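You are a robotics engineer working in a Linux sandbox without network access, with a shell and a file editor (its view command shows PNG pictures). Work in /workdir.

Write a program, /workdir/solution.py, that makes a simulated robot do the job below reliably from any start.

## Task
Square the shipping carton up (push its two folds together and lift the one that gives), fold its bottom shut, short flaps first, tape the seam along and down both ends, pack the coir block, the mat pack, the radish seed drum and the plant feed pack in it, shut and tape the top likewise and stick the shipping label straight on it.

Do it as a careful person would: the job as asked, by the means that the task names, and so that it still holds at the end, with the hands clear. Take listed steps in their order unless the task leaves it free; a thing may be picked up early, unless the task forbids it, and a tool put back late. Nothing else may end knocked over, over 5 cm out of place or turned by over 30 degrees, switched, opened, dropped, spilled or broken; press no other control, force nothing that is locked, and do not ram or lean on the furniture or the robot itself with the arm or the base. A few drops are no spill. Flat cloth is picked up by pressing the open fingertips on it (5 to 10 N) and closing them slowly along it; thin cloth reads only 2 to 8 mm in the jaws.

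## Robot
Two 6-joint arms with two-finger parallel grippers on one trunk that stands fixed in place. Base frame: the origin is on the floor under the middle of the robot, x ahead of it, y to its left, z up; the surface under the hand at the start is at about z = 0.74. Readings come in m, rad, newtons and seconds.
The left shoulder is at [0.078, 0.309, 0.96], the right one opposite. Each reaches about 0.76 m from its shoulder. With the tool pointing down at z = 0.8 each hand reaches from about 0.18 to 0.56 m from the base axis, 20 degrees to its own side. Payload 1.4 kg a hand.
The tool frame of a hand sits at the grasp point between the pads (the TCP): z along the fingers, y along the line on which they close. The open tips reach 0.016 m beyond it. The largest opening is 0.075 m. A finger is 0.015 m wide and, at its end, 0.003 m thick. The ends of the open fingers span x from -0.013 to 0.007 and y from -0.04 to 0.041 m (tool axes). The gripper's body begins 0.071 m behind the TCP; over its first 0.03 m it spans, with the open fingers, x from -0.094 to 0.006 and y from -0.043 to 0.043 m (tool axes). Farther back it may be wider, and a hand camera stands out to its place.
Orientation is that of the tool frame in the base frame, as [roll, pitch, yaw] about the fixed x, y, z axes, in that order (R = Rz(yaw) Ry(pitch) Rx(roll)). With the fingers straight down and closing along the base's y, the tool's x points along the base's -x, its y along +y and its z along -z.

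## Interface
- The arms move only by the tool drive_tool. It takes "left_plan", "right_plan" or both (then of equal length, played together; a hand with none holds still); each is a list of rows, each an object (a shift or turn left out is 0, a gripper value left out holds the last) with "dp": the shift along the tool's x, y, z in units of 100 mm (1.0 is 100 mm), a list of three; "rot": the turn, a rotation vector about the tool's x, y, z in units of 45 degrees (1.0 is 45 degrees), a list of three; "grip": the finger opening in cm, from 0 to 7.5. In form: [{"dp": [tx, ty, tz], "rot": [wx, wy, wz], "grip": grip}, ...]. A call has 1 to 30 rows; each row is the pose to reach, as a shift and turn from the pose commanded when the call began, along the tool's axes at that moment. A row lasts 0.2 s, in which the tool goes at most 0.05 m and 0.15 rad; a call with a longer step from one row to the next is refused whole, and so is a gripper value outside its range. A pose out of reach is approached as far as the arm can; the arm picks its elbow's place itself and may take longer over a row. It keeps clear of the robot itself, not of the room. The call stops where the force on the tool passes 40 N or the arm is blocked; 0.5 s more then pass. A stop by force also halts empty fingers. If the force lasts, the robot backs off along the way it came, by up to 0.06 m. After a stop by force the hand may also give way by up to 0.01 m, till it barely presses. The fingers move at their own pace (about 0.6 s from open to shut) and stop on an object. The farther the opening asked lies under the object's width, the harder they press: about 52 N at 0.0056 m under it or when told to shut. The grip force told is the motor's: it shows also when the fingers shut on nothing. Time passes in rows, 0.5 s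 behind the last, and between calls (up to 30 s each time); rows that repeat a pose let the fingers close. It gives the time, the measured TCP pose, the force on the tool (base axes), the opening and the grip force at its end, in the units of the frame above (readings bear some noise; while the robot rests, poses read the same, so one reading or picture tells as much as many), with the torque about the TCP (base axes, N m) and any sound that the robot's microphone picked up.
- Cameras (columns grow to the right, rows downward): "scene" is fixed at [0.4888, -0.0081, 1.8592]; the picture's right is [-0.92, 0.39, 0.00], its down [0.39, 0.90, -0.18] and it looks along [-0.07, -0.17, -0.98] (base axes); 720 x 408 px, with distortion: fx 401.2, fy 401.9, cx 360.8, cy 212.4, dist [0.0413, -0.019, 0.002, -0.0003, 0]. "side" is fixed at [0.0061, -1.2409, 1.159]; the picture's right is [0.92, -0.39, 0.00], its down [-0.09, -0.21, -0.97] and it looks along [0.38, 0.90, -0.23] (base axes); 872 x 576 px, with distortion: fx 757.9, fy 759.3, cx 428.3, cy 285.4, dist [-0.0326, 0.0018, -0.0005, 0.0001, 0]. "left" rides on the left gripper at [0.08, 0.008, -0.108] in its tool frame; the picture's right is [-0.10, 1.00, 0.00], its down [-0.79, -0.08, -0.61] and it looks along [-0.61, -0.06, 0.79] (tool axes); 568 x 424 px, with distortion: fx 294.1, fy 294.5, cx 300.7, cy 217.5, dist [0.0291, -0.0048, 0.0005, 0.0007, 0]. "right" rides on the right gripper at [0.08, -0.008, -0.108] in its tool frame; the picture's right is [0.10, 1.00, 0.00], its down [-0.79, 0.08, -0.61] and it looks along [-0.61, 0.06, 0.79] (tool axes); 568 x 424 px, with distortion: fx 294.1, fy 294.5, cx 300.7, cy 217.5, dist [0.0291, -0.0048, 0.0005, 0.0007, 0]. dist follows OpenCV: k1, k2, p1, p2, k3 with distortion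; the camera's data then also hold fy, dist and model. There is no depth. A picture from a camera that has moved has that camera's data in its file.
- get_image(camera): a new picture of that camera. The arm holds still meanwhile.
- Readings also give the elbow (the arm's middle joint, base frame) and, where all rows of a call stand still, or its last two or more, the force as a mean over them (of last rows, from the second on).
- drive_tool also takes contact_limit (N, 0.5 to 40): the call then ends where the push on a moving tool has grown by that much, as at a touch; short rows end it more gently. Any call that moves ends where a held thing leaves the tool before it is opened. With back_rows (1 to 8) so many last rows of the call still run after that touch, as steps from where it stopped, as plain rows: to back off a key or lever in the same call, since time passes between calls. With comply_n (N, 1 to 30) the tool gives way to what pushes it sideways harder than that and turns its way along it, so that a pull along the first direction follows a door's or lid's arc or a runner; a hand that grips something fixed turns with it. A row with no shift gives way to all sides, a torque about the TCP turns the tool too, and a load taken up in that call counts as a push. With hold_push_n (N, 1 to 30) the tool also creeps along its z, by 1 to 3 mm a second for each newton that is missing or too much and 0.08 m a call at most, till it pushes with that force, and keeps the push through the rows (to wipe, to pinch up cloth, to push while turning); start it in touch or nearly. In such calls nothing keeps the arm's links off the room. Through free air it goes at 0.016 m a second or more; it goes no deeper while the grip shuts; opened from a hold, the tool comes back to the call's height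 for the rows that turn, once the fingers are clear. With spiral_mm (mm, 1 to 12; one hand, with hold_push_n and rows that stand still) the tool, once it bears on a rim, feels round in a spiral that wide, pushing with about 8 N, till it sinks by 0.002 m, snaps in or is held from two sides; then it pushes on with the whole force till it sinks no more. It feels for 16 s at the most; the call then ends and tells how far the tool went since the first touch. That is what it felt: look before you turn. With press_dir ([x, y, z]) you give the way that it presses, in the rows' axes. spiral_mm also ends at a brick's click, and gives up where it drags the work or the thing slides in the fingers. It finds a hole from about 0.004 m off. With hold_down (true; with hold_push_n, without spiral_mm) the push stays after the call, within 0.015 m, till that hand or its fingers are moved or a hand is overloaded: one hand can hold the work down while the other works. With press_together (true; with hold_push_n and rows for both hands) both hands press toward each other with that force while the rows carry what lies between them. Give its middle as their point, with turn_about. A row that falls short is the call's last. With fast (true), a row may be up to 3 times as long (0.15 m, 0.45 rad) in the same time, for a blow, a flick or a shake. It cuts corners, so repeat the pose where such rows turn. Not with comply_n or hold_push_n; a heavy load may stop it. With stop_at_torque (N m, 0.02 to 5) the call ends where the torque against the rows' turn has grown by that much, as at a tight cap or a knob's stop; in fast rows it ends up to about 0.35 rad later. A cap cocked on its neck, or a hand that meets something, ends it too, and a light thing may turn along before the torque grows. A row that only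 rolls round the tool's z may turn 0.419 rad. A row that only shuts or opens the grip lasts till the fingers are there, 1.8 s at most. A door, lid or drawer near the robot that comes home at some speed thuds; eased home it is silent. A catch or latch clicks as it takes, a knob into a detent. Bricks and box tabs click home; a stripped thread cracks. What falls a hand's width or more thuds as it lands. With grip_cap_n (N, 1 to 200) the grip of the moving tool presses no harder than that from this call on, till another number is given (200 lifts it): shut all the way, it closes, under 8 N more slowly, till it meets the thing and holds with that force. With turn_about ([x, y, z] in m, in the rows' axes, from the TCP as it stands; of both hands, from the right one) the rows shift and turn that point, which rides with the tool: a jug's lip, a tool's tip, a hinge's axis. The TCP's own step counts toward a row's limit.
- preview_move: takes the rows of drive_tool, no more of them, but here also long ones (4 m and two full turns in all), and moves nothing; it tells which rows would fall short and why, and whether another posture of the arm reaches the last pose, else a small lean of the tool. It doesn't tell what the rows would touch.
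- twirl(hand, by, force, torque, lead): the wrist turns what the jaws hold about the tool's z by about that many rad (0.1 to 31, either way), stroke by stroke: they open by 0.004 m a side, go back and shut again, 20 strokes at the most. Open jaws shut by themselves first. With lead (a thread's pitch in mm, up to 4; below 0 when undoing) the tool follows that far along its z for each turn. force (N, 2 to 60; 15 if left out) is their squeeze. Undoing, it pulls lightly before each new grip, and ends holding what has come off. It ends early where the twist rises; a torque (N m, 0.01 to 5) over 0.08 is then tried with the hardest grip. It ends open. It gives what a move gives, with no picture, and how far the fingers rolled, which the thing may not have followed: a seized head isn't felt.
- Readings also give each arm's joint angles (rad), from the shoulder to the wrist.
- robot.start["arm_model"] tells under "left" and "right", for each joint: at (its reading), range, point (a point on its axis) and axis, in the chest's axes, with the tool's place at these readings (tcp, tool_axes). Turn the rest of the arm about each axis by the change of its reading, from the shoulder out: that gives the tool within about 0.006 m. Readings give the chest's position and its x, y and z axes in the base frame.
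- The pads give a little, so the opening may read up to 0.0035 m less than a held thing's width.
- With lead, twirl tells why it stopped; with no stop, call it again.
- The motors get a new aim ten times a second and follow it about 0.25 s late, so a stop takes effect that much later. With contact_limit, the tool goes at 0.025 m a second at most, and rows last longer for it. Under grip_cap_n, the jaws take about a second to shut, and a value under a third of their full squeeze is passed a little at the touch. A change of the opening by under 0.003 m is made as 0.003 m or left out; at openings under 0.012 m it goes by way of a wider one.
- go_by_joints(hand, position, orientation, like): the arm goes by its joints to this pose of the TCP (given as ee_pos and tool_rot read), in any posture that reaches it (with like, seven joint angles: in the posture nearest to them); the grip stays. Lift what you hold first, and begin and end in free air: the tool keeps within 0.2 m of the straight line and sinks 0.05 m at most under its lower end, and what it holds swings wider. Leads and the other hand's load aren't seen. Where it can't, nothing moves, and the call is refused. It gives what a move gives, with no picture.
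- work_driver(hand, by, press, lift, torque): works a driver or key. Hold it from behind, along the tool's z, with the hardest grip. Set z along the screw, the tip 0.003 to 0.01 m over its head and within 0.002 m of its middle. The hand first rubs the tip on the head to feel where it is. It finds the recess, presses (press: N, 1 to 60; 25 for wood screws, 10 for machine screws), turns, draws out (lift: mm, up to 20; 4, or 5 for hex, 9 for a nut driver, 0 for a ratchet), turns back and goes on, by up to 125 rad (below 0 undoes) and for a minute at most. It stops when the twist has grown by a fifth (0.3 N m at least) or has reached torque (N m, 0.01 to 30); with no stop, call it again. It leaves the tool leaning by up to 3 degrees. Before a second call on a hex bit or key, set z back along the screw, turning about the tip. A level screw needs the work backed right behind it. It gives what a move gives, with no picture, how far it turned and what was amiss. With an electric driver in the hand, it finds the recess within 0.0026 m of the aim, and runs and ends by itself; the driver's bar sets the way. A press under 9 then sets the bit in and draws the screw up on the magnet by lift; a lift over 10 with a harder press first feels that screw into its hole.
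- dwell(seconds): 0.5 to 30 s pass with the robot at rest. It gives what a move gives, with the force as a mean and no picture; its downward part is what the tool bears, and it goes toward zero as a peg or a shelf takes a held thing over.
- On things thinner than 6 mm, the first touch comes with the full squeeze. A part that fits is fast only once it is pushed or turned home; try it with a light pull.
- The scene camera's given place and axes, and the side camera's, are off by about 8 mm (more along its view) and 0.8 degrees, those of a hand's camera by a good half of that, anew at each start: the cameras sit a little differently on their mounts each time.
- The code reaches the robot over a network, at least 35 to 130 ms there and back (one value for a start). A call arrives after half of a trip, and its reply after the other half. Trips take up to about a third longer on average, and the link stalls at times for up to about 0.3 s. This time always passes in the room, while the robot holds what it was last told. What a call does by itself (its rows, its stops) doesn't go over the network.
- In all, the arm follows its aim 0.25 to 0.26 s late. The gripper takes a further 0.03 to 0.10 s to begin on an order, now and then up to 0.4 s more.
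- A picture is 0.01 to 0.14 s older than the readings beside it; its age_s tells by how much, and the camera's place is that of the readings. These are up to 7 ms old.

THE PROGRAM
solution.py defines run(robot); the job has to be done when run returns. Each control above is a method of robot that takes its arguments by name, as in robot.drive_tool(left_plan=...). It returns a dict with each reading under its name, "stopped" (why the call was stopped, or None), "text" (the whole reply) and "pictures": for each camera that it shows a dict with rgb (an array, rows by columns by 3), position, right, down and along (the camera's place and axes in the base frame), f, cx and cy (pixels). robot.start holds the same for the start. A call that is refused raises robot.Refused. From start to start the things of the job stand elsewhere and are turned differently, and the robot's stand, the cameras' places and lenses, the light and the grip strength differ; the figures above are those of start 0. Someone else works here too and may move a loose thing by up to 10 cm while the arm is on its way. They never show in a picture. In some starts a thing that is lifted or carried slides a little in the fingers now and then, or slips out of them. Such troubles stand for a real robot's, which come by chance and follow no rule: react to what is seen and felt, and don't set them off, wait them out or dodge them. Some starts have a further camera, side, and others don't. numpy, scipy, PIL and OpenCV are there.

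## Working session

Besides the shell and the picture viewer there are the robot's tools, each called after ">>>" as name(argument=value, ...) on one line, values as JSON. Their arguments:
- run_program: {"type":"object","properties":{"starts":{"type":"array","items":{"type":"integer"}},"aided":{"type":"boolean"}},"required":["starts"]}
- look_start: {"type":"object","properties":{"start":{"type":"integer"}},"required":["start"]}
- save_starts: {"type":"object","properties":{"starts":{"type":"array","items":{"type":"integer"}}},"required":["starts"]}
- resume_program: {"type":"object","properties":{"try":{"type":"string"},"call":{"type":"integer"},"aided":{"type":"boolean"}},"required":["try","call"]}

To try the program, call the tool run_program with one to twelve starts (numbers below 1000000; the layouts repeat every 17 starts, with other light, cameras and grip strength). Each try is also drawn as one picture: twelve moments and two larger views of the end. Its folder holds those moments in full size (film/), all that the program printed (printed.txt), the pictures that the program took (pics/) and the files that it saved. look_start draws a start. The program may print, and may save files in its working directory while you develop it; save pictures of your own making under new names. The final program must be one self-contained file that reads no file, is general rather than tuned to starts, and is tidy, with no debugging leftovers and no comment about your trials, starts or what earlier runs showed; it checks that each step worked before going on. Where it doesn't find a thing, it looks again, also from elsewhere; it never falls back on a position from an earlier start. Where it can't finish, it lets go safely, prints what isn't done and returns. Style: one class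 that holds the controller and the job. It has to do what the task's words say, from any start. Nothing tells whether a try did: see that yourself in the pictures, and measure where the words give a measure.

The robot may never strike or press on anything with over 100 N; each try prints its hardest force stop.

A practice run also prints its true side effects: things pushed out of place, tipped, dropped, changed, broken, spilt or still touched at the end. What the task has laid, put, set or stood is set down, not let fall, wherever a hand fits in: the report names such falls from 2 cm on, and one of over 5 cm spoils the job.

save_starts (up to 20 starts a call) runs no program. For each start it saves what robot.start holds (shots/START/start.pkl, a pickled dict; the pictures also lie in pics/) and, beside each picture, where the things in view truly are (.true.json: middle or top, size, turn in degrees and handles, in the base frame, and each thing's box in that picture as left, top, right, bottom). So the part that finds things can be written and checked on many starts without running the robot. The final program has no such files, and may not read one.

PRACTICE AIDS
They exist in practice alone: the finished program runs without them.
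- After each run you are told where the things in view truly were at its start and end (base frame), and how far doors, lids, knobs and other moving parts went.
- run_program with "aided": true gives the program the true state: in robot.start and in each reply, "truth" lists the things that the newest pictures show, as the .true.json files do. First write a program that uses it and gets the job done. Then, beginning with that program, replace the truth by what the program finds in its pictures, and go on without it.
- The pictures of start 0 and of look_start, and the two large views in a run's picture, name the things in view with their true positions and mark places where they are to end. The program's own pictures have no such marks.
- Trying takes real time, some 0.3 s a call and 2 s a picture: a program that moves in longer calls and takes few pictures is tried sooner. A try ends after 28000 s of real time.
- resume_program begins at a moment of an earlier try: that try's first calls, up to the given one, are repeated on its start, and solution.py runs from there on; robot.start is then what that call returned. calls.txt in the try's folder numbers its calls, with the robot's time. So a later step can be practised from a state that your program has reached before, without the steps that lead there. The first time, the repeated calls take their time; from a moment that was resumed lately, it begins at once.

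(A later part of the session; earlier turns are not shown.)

View /workdir/v/a.png

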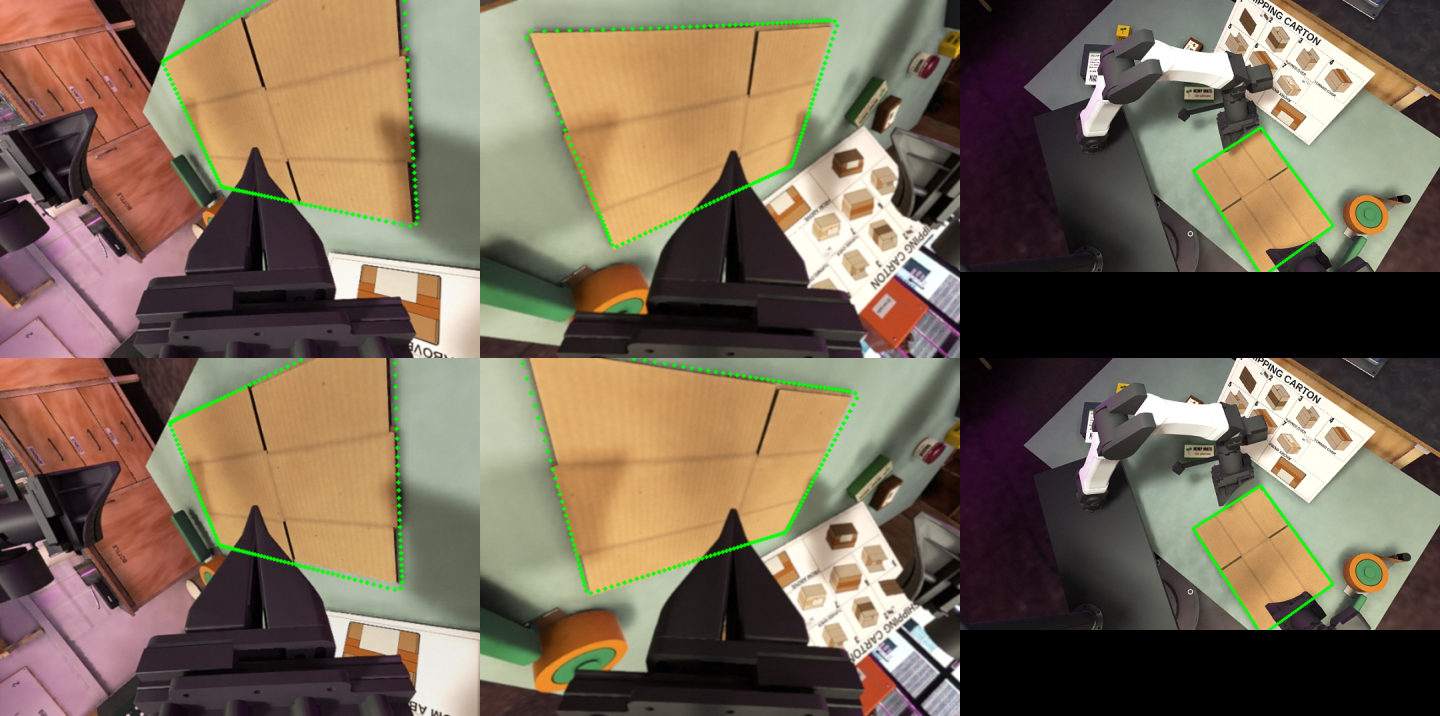

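```bash
cd /workdir && python3 - <<'EOF'
t=open('/tmp/e.py').read()
a=t.index("    for spot in"); b=t.index("mont(")
t=t[:a]+'''    print(f.angle,{k:round(float(v),1) for k,v in f.flaps.items()})
    for g in (f,changed(f,flaps={})):
      s.things['carton']=g
      try:
        b=s.rehearse(Packer.squaring_steps,g); print('here',round(b.cost,2),round(b.room,3),round(b.gap,3),round(b.apart,3))
      except Trouble as t: print('here',t)
    for a in (-8,-6,-4,-2,-1,1,2,4,6,8):
      g=s.things['carton']=changed(f,flaps={('back',-1):a})
      try: print(a,round(s.rehearse(Packer.squaring_steps,g).room,2),end='; ')
      except Trouble as t: print(a,'X',end='; ')
    print()
    for dx,dyaw in product((-.01,0,.01),(-5,-2,0,2,5)):
      g=s.things['carton']=changed(f,flaps={},p=f.p+dx*X,R=rot(Z,dyaw)@f.R)
      try: print(dx,dyaw,round(s.rehearse(Packer.squaring_steps,g).room,2),end='; ')
      except Trouble as t: print(dx,dyaw,'X',end='; ')
    break
'''
open('/tmp/f.py','w').write(t)
EOF
export OMP_NUM_THREADS=1; python3 /tmp/f.py 2>&1 | tail -8 | cut -c1-420
```

```text
   spot gun [ 0.617 -0.24   0.762] 29 score 0.91 seen 0.89 True
   guesses [np.float64(0.68), np.float64(0.02), np.float64(0.68), np.float64(0.69), np.float64(0.76), np.float64(0.25), np.float64(0.08)] 0.761
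   carton [0.46  0.001 0.739] [[0.21, 0.98, 0.0], [-0.98, 0.21, 0.0], [0.0, 0.0, 1.0]] angle 2 score 0.76
2.0339634398693107 {('front', -1): 3.0, ('front', 1): -3.2, ('right', -1): 2.0, ('right', 1): -0.7, ('back', -1): 9.4, ('back', 1): 6.2, ('left', -1): 0.1, ('left', 1): -2.3}
here no pose of the right hand reaches there
here 0.0 0.195 0.017 0.181
-8 0.28; -6 0.27; -4 0.26; -2 0.28; -1 0.28; 1 0.22; 2 0.25; 4 0.13; 6 0.06; 8 0.03; 
-0.01 -5 0.19; -0.01 -2 0.2; -0.01 0 0.21; -0.01 2 0.22; -0.01 5 0.22; 0 -5 0.17; 0 -2 0.19; 0 0 0.19; 0 2 0.18; 0 5 0.22; 0.01 -5 0.15; 0.01 -2 0.17; 0.01 0 0.24; 0.01 2 0.29; 0.01 5 0.2; 
```

```bash
cd /workdir && python3 - <<'EOF'
import sys; sys.path.insert(0,'/workdir')
from ed import *
sub('''            return changed(carton, angle=angle, p=(fold + corner(angle)) / 2)''','''            return changed(carton, angle=angle, flaps={}, p=(fold + corner(angle)) / 2)''')
sub('''            raise Trouble("the carton is not to be made out")
        self.things["carton"] = best
''','''            raise Trouble("the carton is not to be made out")
        self.things["carton"] = best if best.angle > 5 else changed(best, flaps={})
''')
sub('''        goals = [carton] + sorted((goal for goal in goals if effort(goal) > 0.2), key=effort)[:200]
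        bonus = 1.5 * self.tries["sliding the carton"] + 5 * (carton.angle > 5)
''','''        slides = self.tries["sliding the carton"]
        others = goals[slides % 3::3] if slides > 3 else goals
        goals = [carton] + sorted((goal for goal in others if effort(goal) > 0.2), key=effort)[:200]
        bonus = 1.5 * slides + 5 * (carton.angle > 5)
''')
EOF
cat src/78_label.py; ls runs/118_start193/pics | grep png | tail -22 | tr '\n' ' '; tail -62 runs/118_start193/calls.txt | tr '\n' ';' | sed 's/drive_tool/D/g; s/get_image/I/g; s/ s / /g'
```

```text
    # ------------------------------------------------------------ the label

    @staticmethod
    def peel_poses(middle, R, bend, azimuth, flip):
        """Tool poses that pinch the end of a flat label, bent up by bend, and peel it off."""
        bend, azimuth, flip = (np.reshape(a, (-1, 1)) for a in (bend, azimuth, flip))
        chord = (bend + 10 * cos(bend)) * vec(0.03, 0.19, 0.4, 0.7, 1, 1)
        span = LABEL[0] - vec(0.013, 0.015, 0.015, 0.014, 0.013, 0.013)
        tip = np.stack([LABEL[0] / 2 - span * cos(chord), -np.clip(azimuth / 1600, -0.025, 0.025) + 0 * chord,
                        span * sin(chord) + vec(0, 0, 0, 0, 0, 0.04)], -1)
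        tool = R @ rot(Y, bend + 0 * chord) @ rot(Z, azimuth) @ np.column_stack([Y, Z, X]) @ rot(Z, flip)
        return middle + tip @ R.T - tool @ TIP, tool

    def label_plans(self, place):
        """Grasps that serve both at the feeder and on the carton. The fingers come from above or along their own line."""
        feeder, lid, (bend, back) = self.things["feeder"], self.lid(), grid(range(20, 66, 5), (0.015, 0))
        for hand, azimuth, flip in product(SIDE, range(-70, 71, 10), (0, 180)):
            cost = ((bend - 35) / 25) ** 2 + (azimuth / 60) ** 2 - back / 0.03
            p, R = self.peel_poses(feeder.p + feeder.R @ vec(-0.026, 0, FEEDER[2]), feeder.R, bend, azimuth, flip)
            above = p[:, 0] + np.where(back[:, None], 0.035 * Z - back[:, None] * feeder.R[:, 0], -0.04 * R[:, 0, :, 2])
            with suppress(Trouble):
                take = self.rate(hand, np.hstack([above[:, None], p]), np.hstack([R[:, :1], R]), 0.055, cost, ("feeder",), ("arm",))[0]
                put = self.rate(hand, *self.peel_poses(place + 0.01 * lid.R[:, 0], lid.R, bend, azimuth, flip), 0.02, cost, ("carton",), ("arm",))[0]
                yield Record(cost=take.cost + put.cost, gap=take.gap, hand=hand, place=place, take=take.ways, put=put.ways,
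                             opening=min(0.04 / sin(bend[take.index]), 0.065) if back[take.index] else 0.025 + 0.026 * sin(bend[take.index]))

    def press_pose(self, hand, points):
        """Poses of two fingertips that press on points of the lid."""
        way, tilt, flip = (a[:, None] for a in grid(range(-120, 121, 15), range(0, 61, 10), (0, 180)))
        R = self.lid().R @ leaning(way, tilt + np.zeros(len(points)), way + flip)
        return self.rate(hand, points + 0.003 * Z - R @ TIP, R, 0.036, (sin(way) ** 2 + (tilt / 40) ** 2)[:, 0], ("carton",))[0].ways

    def nudge_feeder(self):
        """Pushes the feeder a little outward, by the straight edges of the open fingers, to make room for the hand."""
        self.hunt("feeder")
        feeder = self.things["feeder"]
        hand, out = self.nearer_hand(feeder.p), feeder.R[:, 1] * np.sign(feeder.R[:, 1] @ feeder.p)
        above, beside, touch = (by_tip(feeder.p - away * out + height * Z, leaning(heading(out), 10, heading(-out)), 0.075)
                                for away, height in ((0.087, 0.1), (0.082, 0.025), (0.067, 0.025)))
        self.travel(**{hand: above})
        self.move(0.05, **{hand: [beside, touch]})
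        self.nudged, self.missed = True, "feeder"
        for force in range(26):
            self.move(0.03, **{hand: touch._replace(p=touch.p + 0.03 * out, push=force * out)})
            if (self.pose(hand).p - touch.p) @ out > 0.031:
                break
        self.move(0.05, **{hand: [touch, above]})

    def stick_label(self):
        plans = sorted(self.label_plans(self.lid().at(0, 0.02, CARD / 2)), key=lambda plan: plan.cost)
        if not self.nudged and (not plans or plans[0].gap < 0.004):
            return self.nudge_feeder()
        best = cheapest(lambda plan: self.rehearse(Packer.lay_label, plan, plan.cost), plans[self.tries["sticking the label on"] // 3:][:8])
        log('   label', best.choice.hand, best.choice.cost, best.cost, best.room, best.gap, best.apart, best.choice.opening, best.why)
        self.lay_label(best.choice)

    def lay_label(self, plan):
        """One hand peels the label off and rolls it onto the carton; the other holds it there and presses it on."""
        lid, feeder, place = self.lid(), self.things["feeder"], plan.place
        hand, other, (above, first, second, *peel) = plan.hand, OTHER[plan.hand], plan.take
        self.stow(other)
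        self.travel(**{hand: above._replace(grip=plan.opening)})
        self.confirm("feeder", hand)
        self.move(0.04, **{hand: first})
        self.settle(hand)
        self.set_grip(hand, 0.68 * plan.opening)
        self.move(0.04, **{hand: second._replace(grip=0.012)})
        self.set_grip(hand, 0)
        self.move(0.04, **{hand: peel})
        self.peeled, self.pressed = True, False
        loose = feeder.p + feeder.R @ vec(0.02, 0, FEEDER[2] + 0.06)
        self.arms[hand].held = np.r_[(loose - peel[-1].p) @ peel[-1].R, 0.045][None]
        self.travel(**{hand: plan.put[-1]})
        self.settle(hand)
        self.move(0.03, **{hand: plan.put[-2:0:-1]})
        self.arms[hand].held = np.zeros((0, 4))
        above, way = self.press_pose(other, place + 0.03 * lid.R[:, 0] + vec(0.03, 0)[:, None] * Z)
        self.travel(**{other: above._replace(grip=0.036)})
        self.move(0.05, **{other: [way, way._replace(push=-10 * Z)]})
        self.set_grip(hand, 0.015)
        self.shift(hand, -0.04 * lid.R[:, 0], 0.03)
        self.stow(hand)
        self.lift_off(other, 0.015)
        self.press_label(other, place)

    def press_label(self, hand, place):
        """Dabs the label down from end to end."""
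        self.stow(OTHER[hand])
        dabs = self.press_pose(hand, place + np.linspace(0.05, -0.05, 9)[:, None] * self.lid().R[:, 0])
        self.travel(**{hand: dabs[0]._replace(p=dabs[0].p + 0.015 * Z, grip=0.036)})
        self.move(0.07, **{hand: [Way(way.p + up * Z, way.R, None, -force * Z) for way in dabs
                                  for up, force in ((0.01, 0), (0, 0), (0, 9), (0, 0), (0.01, 0))]})
        self.pressed = True
        self.lift_off(hand)

    def find_label(self, views):
        """The label, if it lies on the lid."""
        lid = self.lid()
        found = search(views, [("white", rim(*LABEL - 0.006, 0)), ("-white", rim(*LABEL + 0.01, 0))], lid.p[2] + CARD / 2,
                       lambda p: norm(p - lid.p) < 0.08)
        log('   check label', found.score, found.score and ((found.p - lid.p) @ lid.R).round(3), found.score and wrap(heading(found.R[:, 0]) - lid.yaw, 180))
        return found if found.score > 0.76 else None
703_scene.png 705_left.png 710_left.png 761_left.png 763_right.png 764_scene.png 768_left.png 770_right.png 771_scene.png 774_right.png 775_scene.png 788_left.png 790_right.png 791_scene.png 795_left.png 796_scene.png 827_left.png 829_right.png 830_scene.png 839_left.png 841_right.png 842_scene.png 746 1338.9 D;747 1340.5 D;748 1343.1 D;749 1344.4 D;750 1345.5 dwell;751 1345.6 I;752 1346.7 dwell;753 1346.8 I;754 1346.9 I;755 1352.8 D;756 1356.2 D;757 1357.3 dwell;758 1357.4 I;759 1357.5 I;760 1359.8 D;761 1360.8 D;762 1361.8 D;763 1363.2 D;764 1364.2 D;765 1368.2 D;766 1371.0 D;767 1372.0 D;768 1377.4 D;769 1382.0 D;770 1384.0 D;771 1385.0 D;772 1387.4 D;773 1394.8 D;774 1396.4 D;775 1398.8 D;776 1400.1 D;777 1401.3 D;778 1402.1 D;779 1403.7 D;780 1404.5 go_by_joints;781 1405.7 D;782 1406.5 D;783 1408.9 D;784 1409.7 go_by_joints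;785 1412.3 D;786 1415.3 D;787 1418.4 D;788 1421.3 D;789 1422.4 dwell;790 1422.5 I;791 1423.6 dwell;792 1423.7 I;793 1423.8 I;794 1428.5 D;795 1431.3 D;796 1436.5 D;797 1441.5 D;798 1443.1 D;799 1446.0 D;800 1450.2 D;801 1451.3 dwell;802 1451.4 I;803 1452.6 dwell;804 1452.7 I;805 1452.8 I;806 1457.6 D;807 1461.5 D;
```

View /workdir/runs/118_start193/film.png

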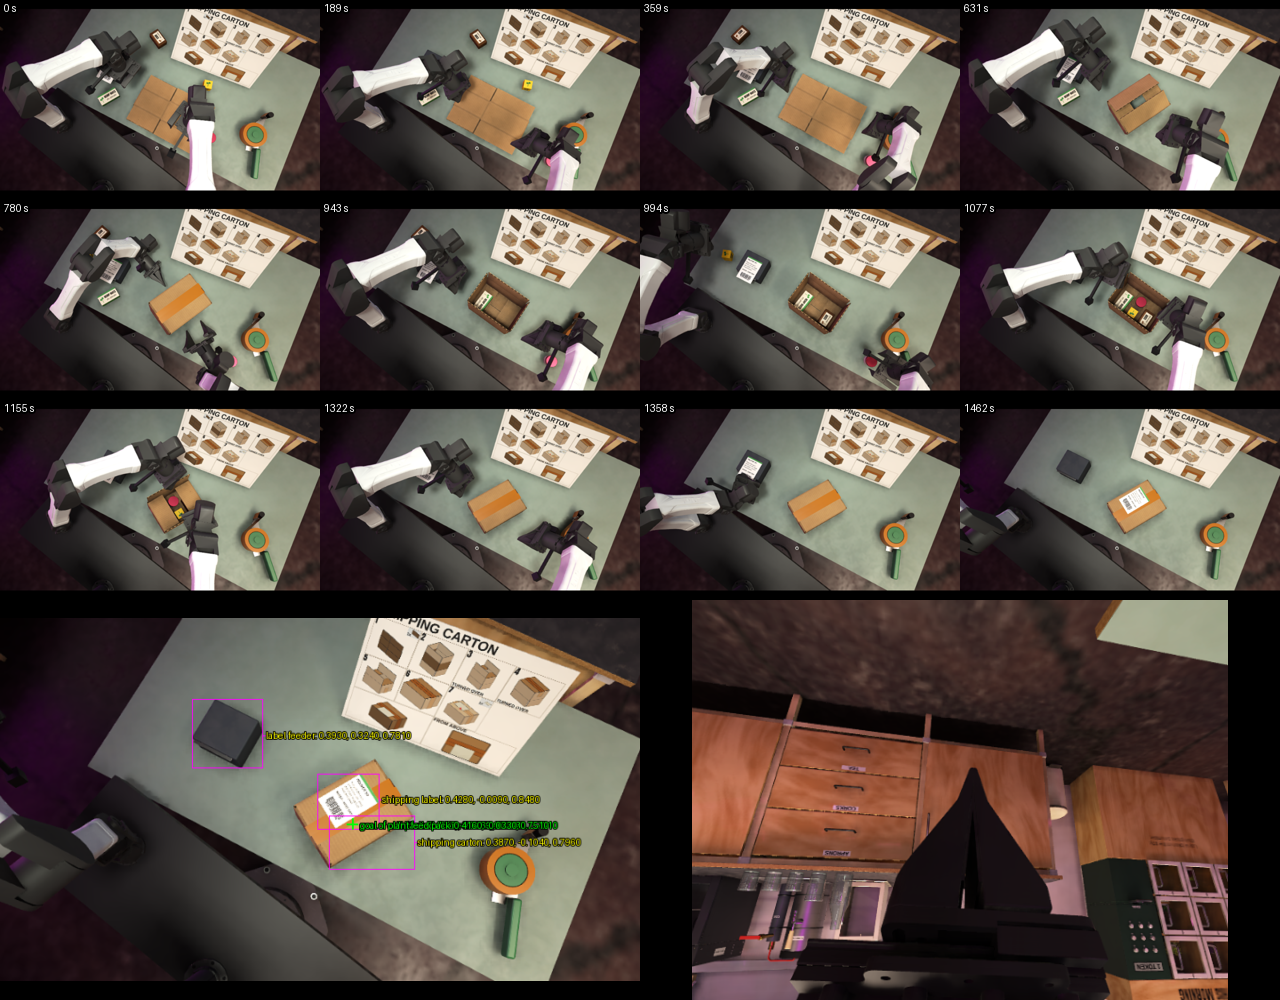

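```bash
cd /workdir && grep -H "   label [lr]" runs/1[01]*_start*/log.txt | awk '{print $8, $1, $3, $4, $5, $6, $7}' | sort -n | head -8; grep -h "NEAR lay_label\|NEAR press_label" runs/1[01]*_start*/log.txt | sed 's/[0-9]\+ {/ {/' | sort | uniq -c | sort -rn | head; cat > /tmp/g.py <<'EOF'
import sys; sys.path.insert(0,'/workdir')
from off import *
import off; off.QUIET=[1]
r='118_start193'
s,V=replay_survey(193,r)
for name in ('leaflet','table','feeder','gun'): s.spot_best(name,V[:2],V)
for k in GOODS: s.things.pop(k,None)
s.taped={-1,1}; s.work=Record(spot=vec(.425,-.03),yaw=-24)
s.things['carton']=Record(kind='carton',angle=89,flaps={(w,e):90 for w in WALLS for e in (-1,1)},p=vec(0.416,-0.033,s.table_z+0.053),R=rot(Z,157)@rot(X,90))
for h in SIDE: s.arms[h].q=vec(-75*DEG,-.35,2,.9,np.pi/2,0)
s.__class__=Dev
plans=sorted(s.label_plans(s.lid().at(0,0.02,CARD/2)),key=lambda p:p.cost)
orig=Dev.imagine
best=cheapest(lambda p:s.rehearse(Packer.lay_label,p,p.cost),plans[:8])
def im(t,states):
    orig(t,states); print(list(states),round(float(ball_gap(t.balls('left'),t.balls('right'))),3),np.round(t.arms['right'].q,2),end=' | ')
Dev.imagine=im
b=s.rehearse(Packer.lay_label,best.choice); print('\n',b.choice.hand,b.cost,b.room,b.gap,b.apart,b.why)
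EOF
export OMP_NUM_THREADS=1; python3 /tmp/g.py 2>&1 | tail -8 | cut -c1-1800
```

```text
0.02 runs/107_start75/log.txt: left 1.763 7.036 0.203 -0.0
0.02 runs/108_start105/log.txt: left 0.614 3.577 0.238 0.003
0.02 runs/108_start109/log.txt: left 1.664 6.937 0.204 -0.0
0.02 runs/109_start126/log.txt: left 1.611 6.884 0.229 -0.0
0.02 runs/110_start137/log.txt: left 0.759 2.827 0.249 0.005
0.02 runs/110_start143/log.txt: left 1.846 7.119 0.237 -0.0
0.02 runs/111_start138/log.txt: left 0.858 3.655 0.255 0.004
0.02 runs/111_start144/log.txt: left 4.21 7.173 0.234 0.003
fit 0.8448644793152639 0.7425218655817833
['left'] 0.42 [-1.31 -0.35  2.    0.9   1.57  0.  ] | ['left'] 0.422 [-1.31 -0.35  2.    0.9   1.57  0.  ] | ['left'] 0.422 [-1.31 -0.35  2.    0.9   1.57  0.  ] | ['left'] 0.422 [-1.31 -0.35  2.    0.9   1.57  0.  ] | ['left'] 0.426 [-1.31 -0.35  2.    0.9   1.57  0.  ] | ['left'] 0.426 [-1.31 -0.35  2.    0.9   1.57  0.  ] | ['left'] 0.424 [-1.31 -0.35  2.    0.9   1.57  0.  ] | ['left'] 0.247 [-1.31 -0.35  2.    0.9   1.57  0.  ] | ['left'] 0.247 [-1.31 -0.35  2.    0.9   1.57  0.  ] | ['left'] 0.241 [-1.31 -0.35  2.    0.9   1.57  0.  ] | ['right'] 0.026 [0.55 0.77 1.08 1.23 1.58 1.71] | ['right'] 0.027 [0.55 0.78 1.17 1.12 1.58 1.71] | ['left'] 0.024 [0.55 0.78 1.17 1.12 1.58 1.71] | ['left'] 0.063 [0.55 0.78 1.17 1.12 1.58 1.71] | ['left'] 0.368 [0.55 0.78 1.17 1.12 1.58 1.71] | ['right'] 0.366 [0.55 0.77 1.13 1.18 1.58 1.71] | ['right'] 0.363 [0.58 0.86 0.95 1.16 1.72 0.95] | ['right'] 0.274 [0.77 0.64 1.34 1.02 1.74 1.15] | ['right'] 0.267 [0.77 0.62 1.25 1.12 1.74 1.14] | 
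 left 2.7968592774066616 0.2638517235059934 0.003781325056705683 0.02355939183804681 {'r': 'r im:16', 'g': 'l im:16', 'a': 'l im:16'}
```

```bash
cd /workdir && ls && diff -r src old/src118 | head -80
```

```text
L
Q
S
__pycache__
a.py
all21
b.py
base.py
bx
c.py
col.py
ctl.py
det.py
dev.py
dry.py
drycls.py
e107.py
e108.py
e109.py
e111.py
e111b.py
ed.py
ends.py
feas.py
fin
ge.py
j1.py
j2.py
j3.py
j4.py
j5.py
j_crush.py
last
lf.py
lib.py
mk
mont.py
new.py
nw.py
off.py
old
pics
pk.py
rs
runs
scenes.pk
shots
show
solution.py
src
st.py
st_gun.py
st_t1.py
start0
stop.py
t1.py
t2.py
t5.py
tl
tl.py
tp.py
v
viz.py
x1.py
diff -r src/50_find.py old/src118/50_find.py
188c188
<         self.things["carton"] = best if best.angle > 5 else changed(best, flaps={})
---
>         self.things["carton"] = best
diff -r src/60_carton.py old/src118/60_carton.py
42c42
<             return changed(carton, angle=angle, flaps={}, p=(fold + corner(angle)) / 2)
---
>             return changed(carton, angle=angle, p=(fold + corner(angle)) / 2)
diff -r src/80_job.py old/src118/80_job.py
52,55c52,53
<         slides = self.tries["sliding the carton"]
<         others = goals[slides % 3::3] if slides > 3 else goals
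<         goals = [carton] + sorted((goal for goal in others if effort(goal) > 0.2), key=effort)[:200]
<         bonus = 1.5 * slides + 5 * (carton.angle > 5)
---
>         goals = [carton] + sorted((goal for goal in goals if effort(goal) > 0.2), key=effort)[:200]
>         bonus = 1.5 * self.tries["sliding the carton"] + 5 * (carton.angle > 5)
```

```bash
cd /workdir && export OMP_NUM_THREADS=1; ./mk - ; timeout 200 ./dry.py 3 2>&1 | tail -5 | cut -c1-200; ./fin; python3 /tmp/unused.py | head; diff solution.py old/final118.py; wc solution.py
```

```text
The carton is packed, taped and labelled.
3 406 23 steps DONE real 52 cpu 52 clock 827.4
  2335  16674 133810 solution.py
unused ['__init__']
attrs {None}
undefined {'trouble', 'refusal'}
classes ['Trouble', 'Packer'] maxlen 163
1265c1265
<         self.things["carton"] = best if best.angle > 5 else changed(best, flaps={})
---
>         self.things["carton"] = best
1349c1349
<             return changed(carton, angle=angle, flaps={}, p=(fold + corner(angle)) / 2)
---
>             return changed(carton, angle=angle, p=(fold + corner(angle)) / 2)
2194,2197c2194,2195
<         slides = self.tries["sliding the carton"]
<         others = goals[slides % 3::3] if slides > 3 else goals
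<         goals = [carton] + sorted((goal for goal in others if effort(goal) > 0.2), key=effort)[:200]
<         bonus = 1.5 * slides + 5 * (carton.angle > 5)
---
>         goals = [carton] + sorted((goal for goal in goals if effort(goal) > 0.2), key=effort)[:200]
>         bonus = 1.5 * self.tries["sliding the carton"] + 5 * (carton.angle > 5)
  2335  16674 133810 solution.py
```

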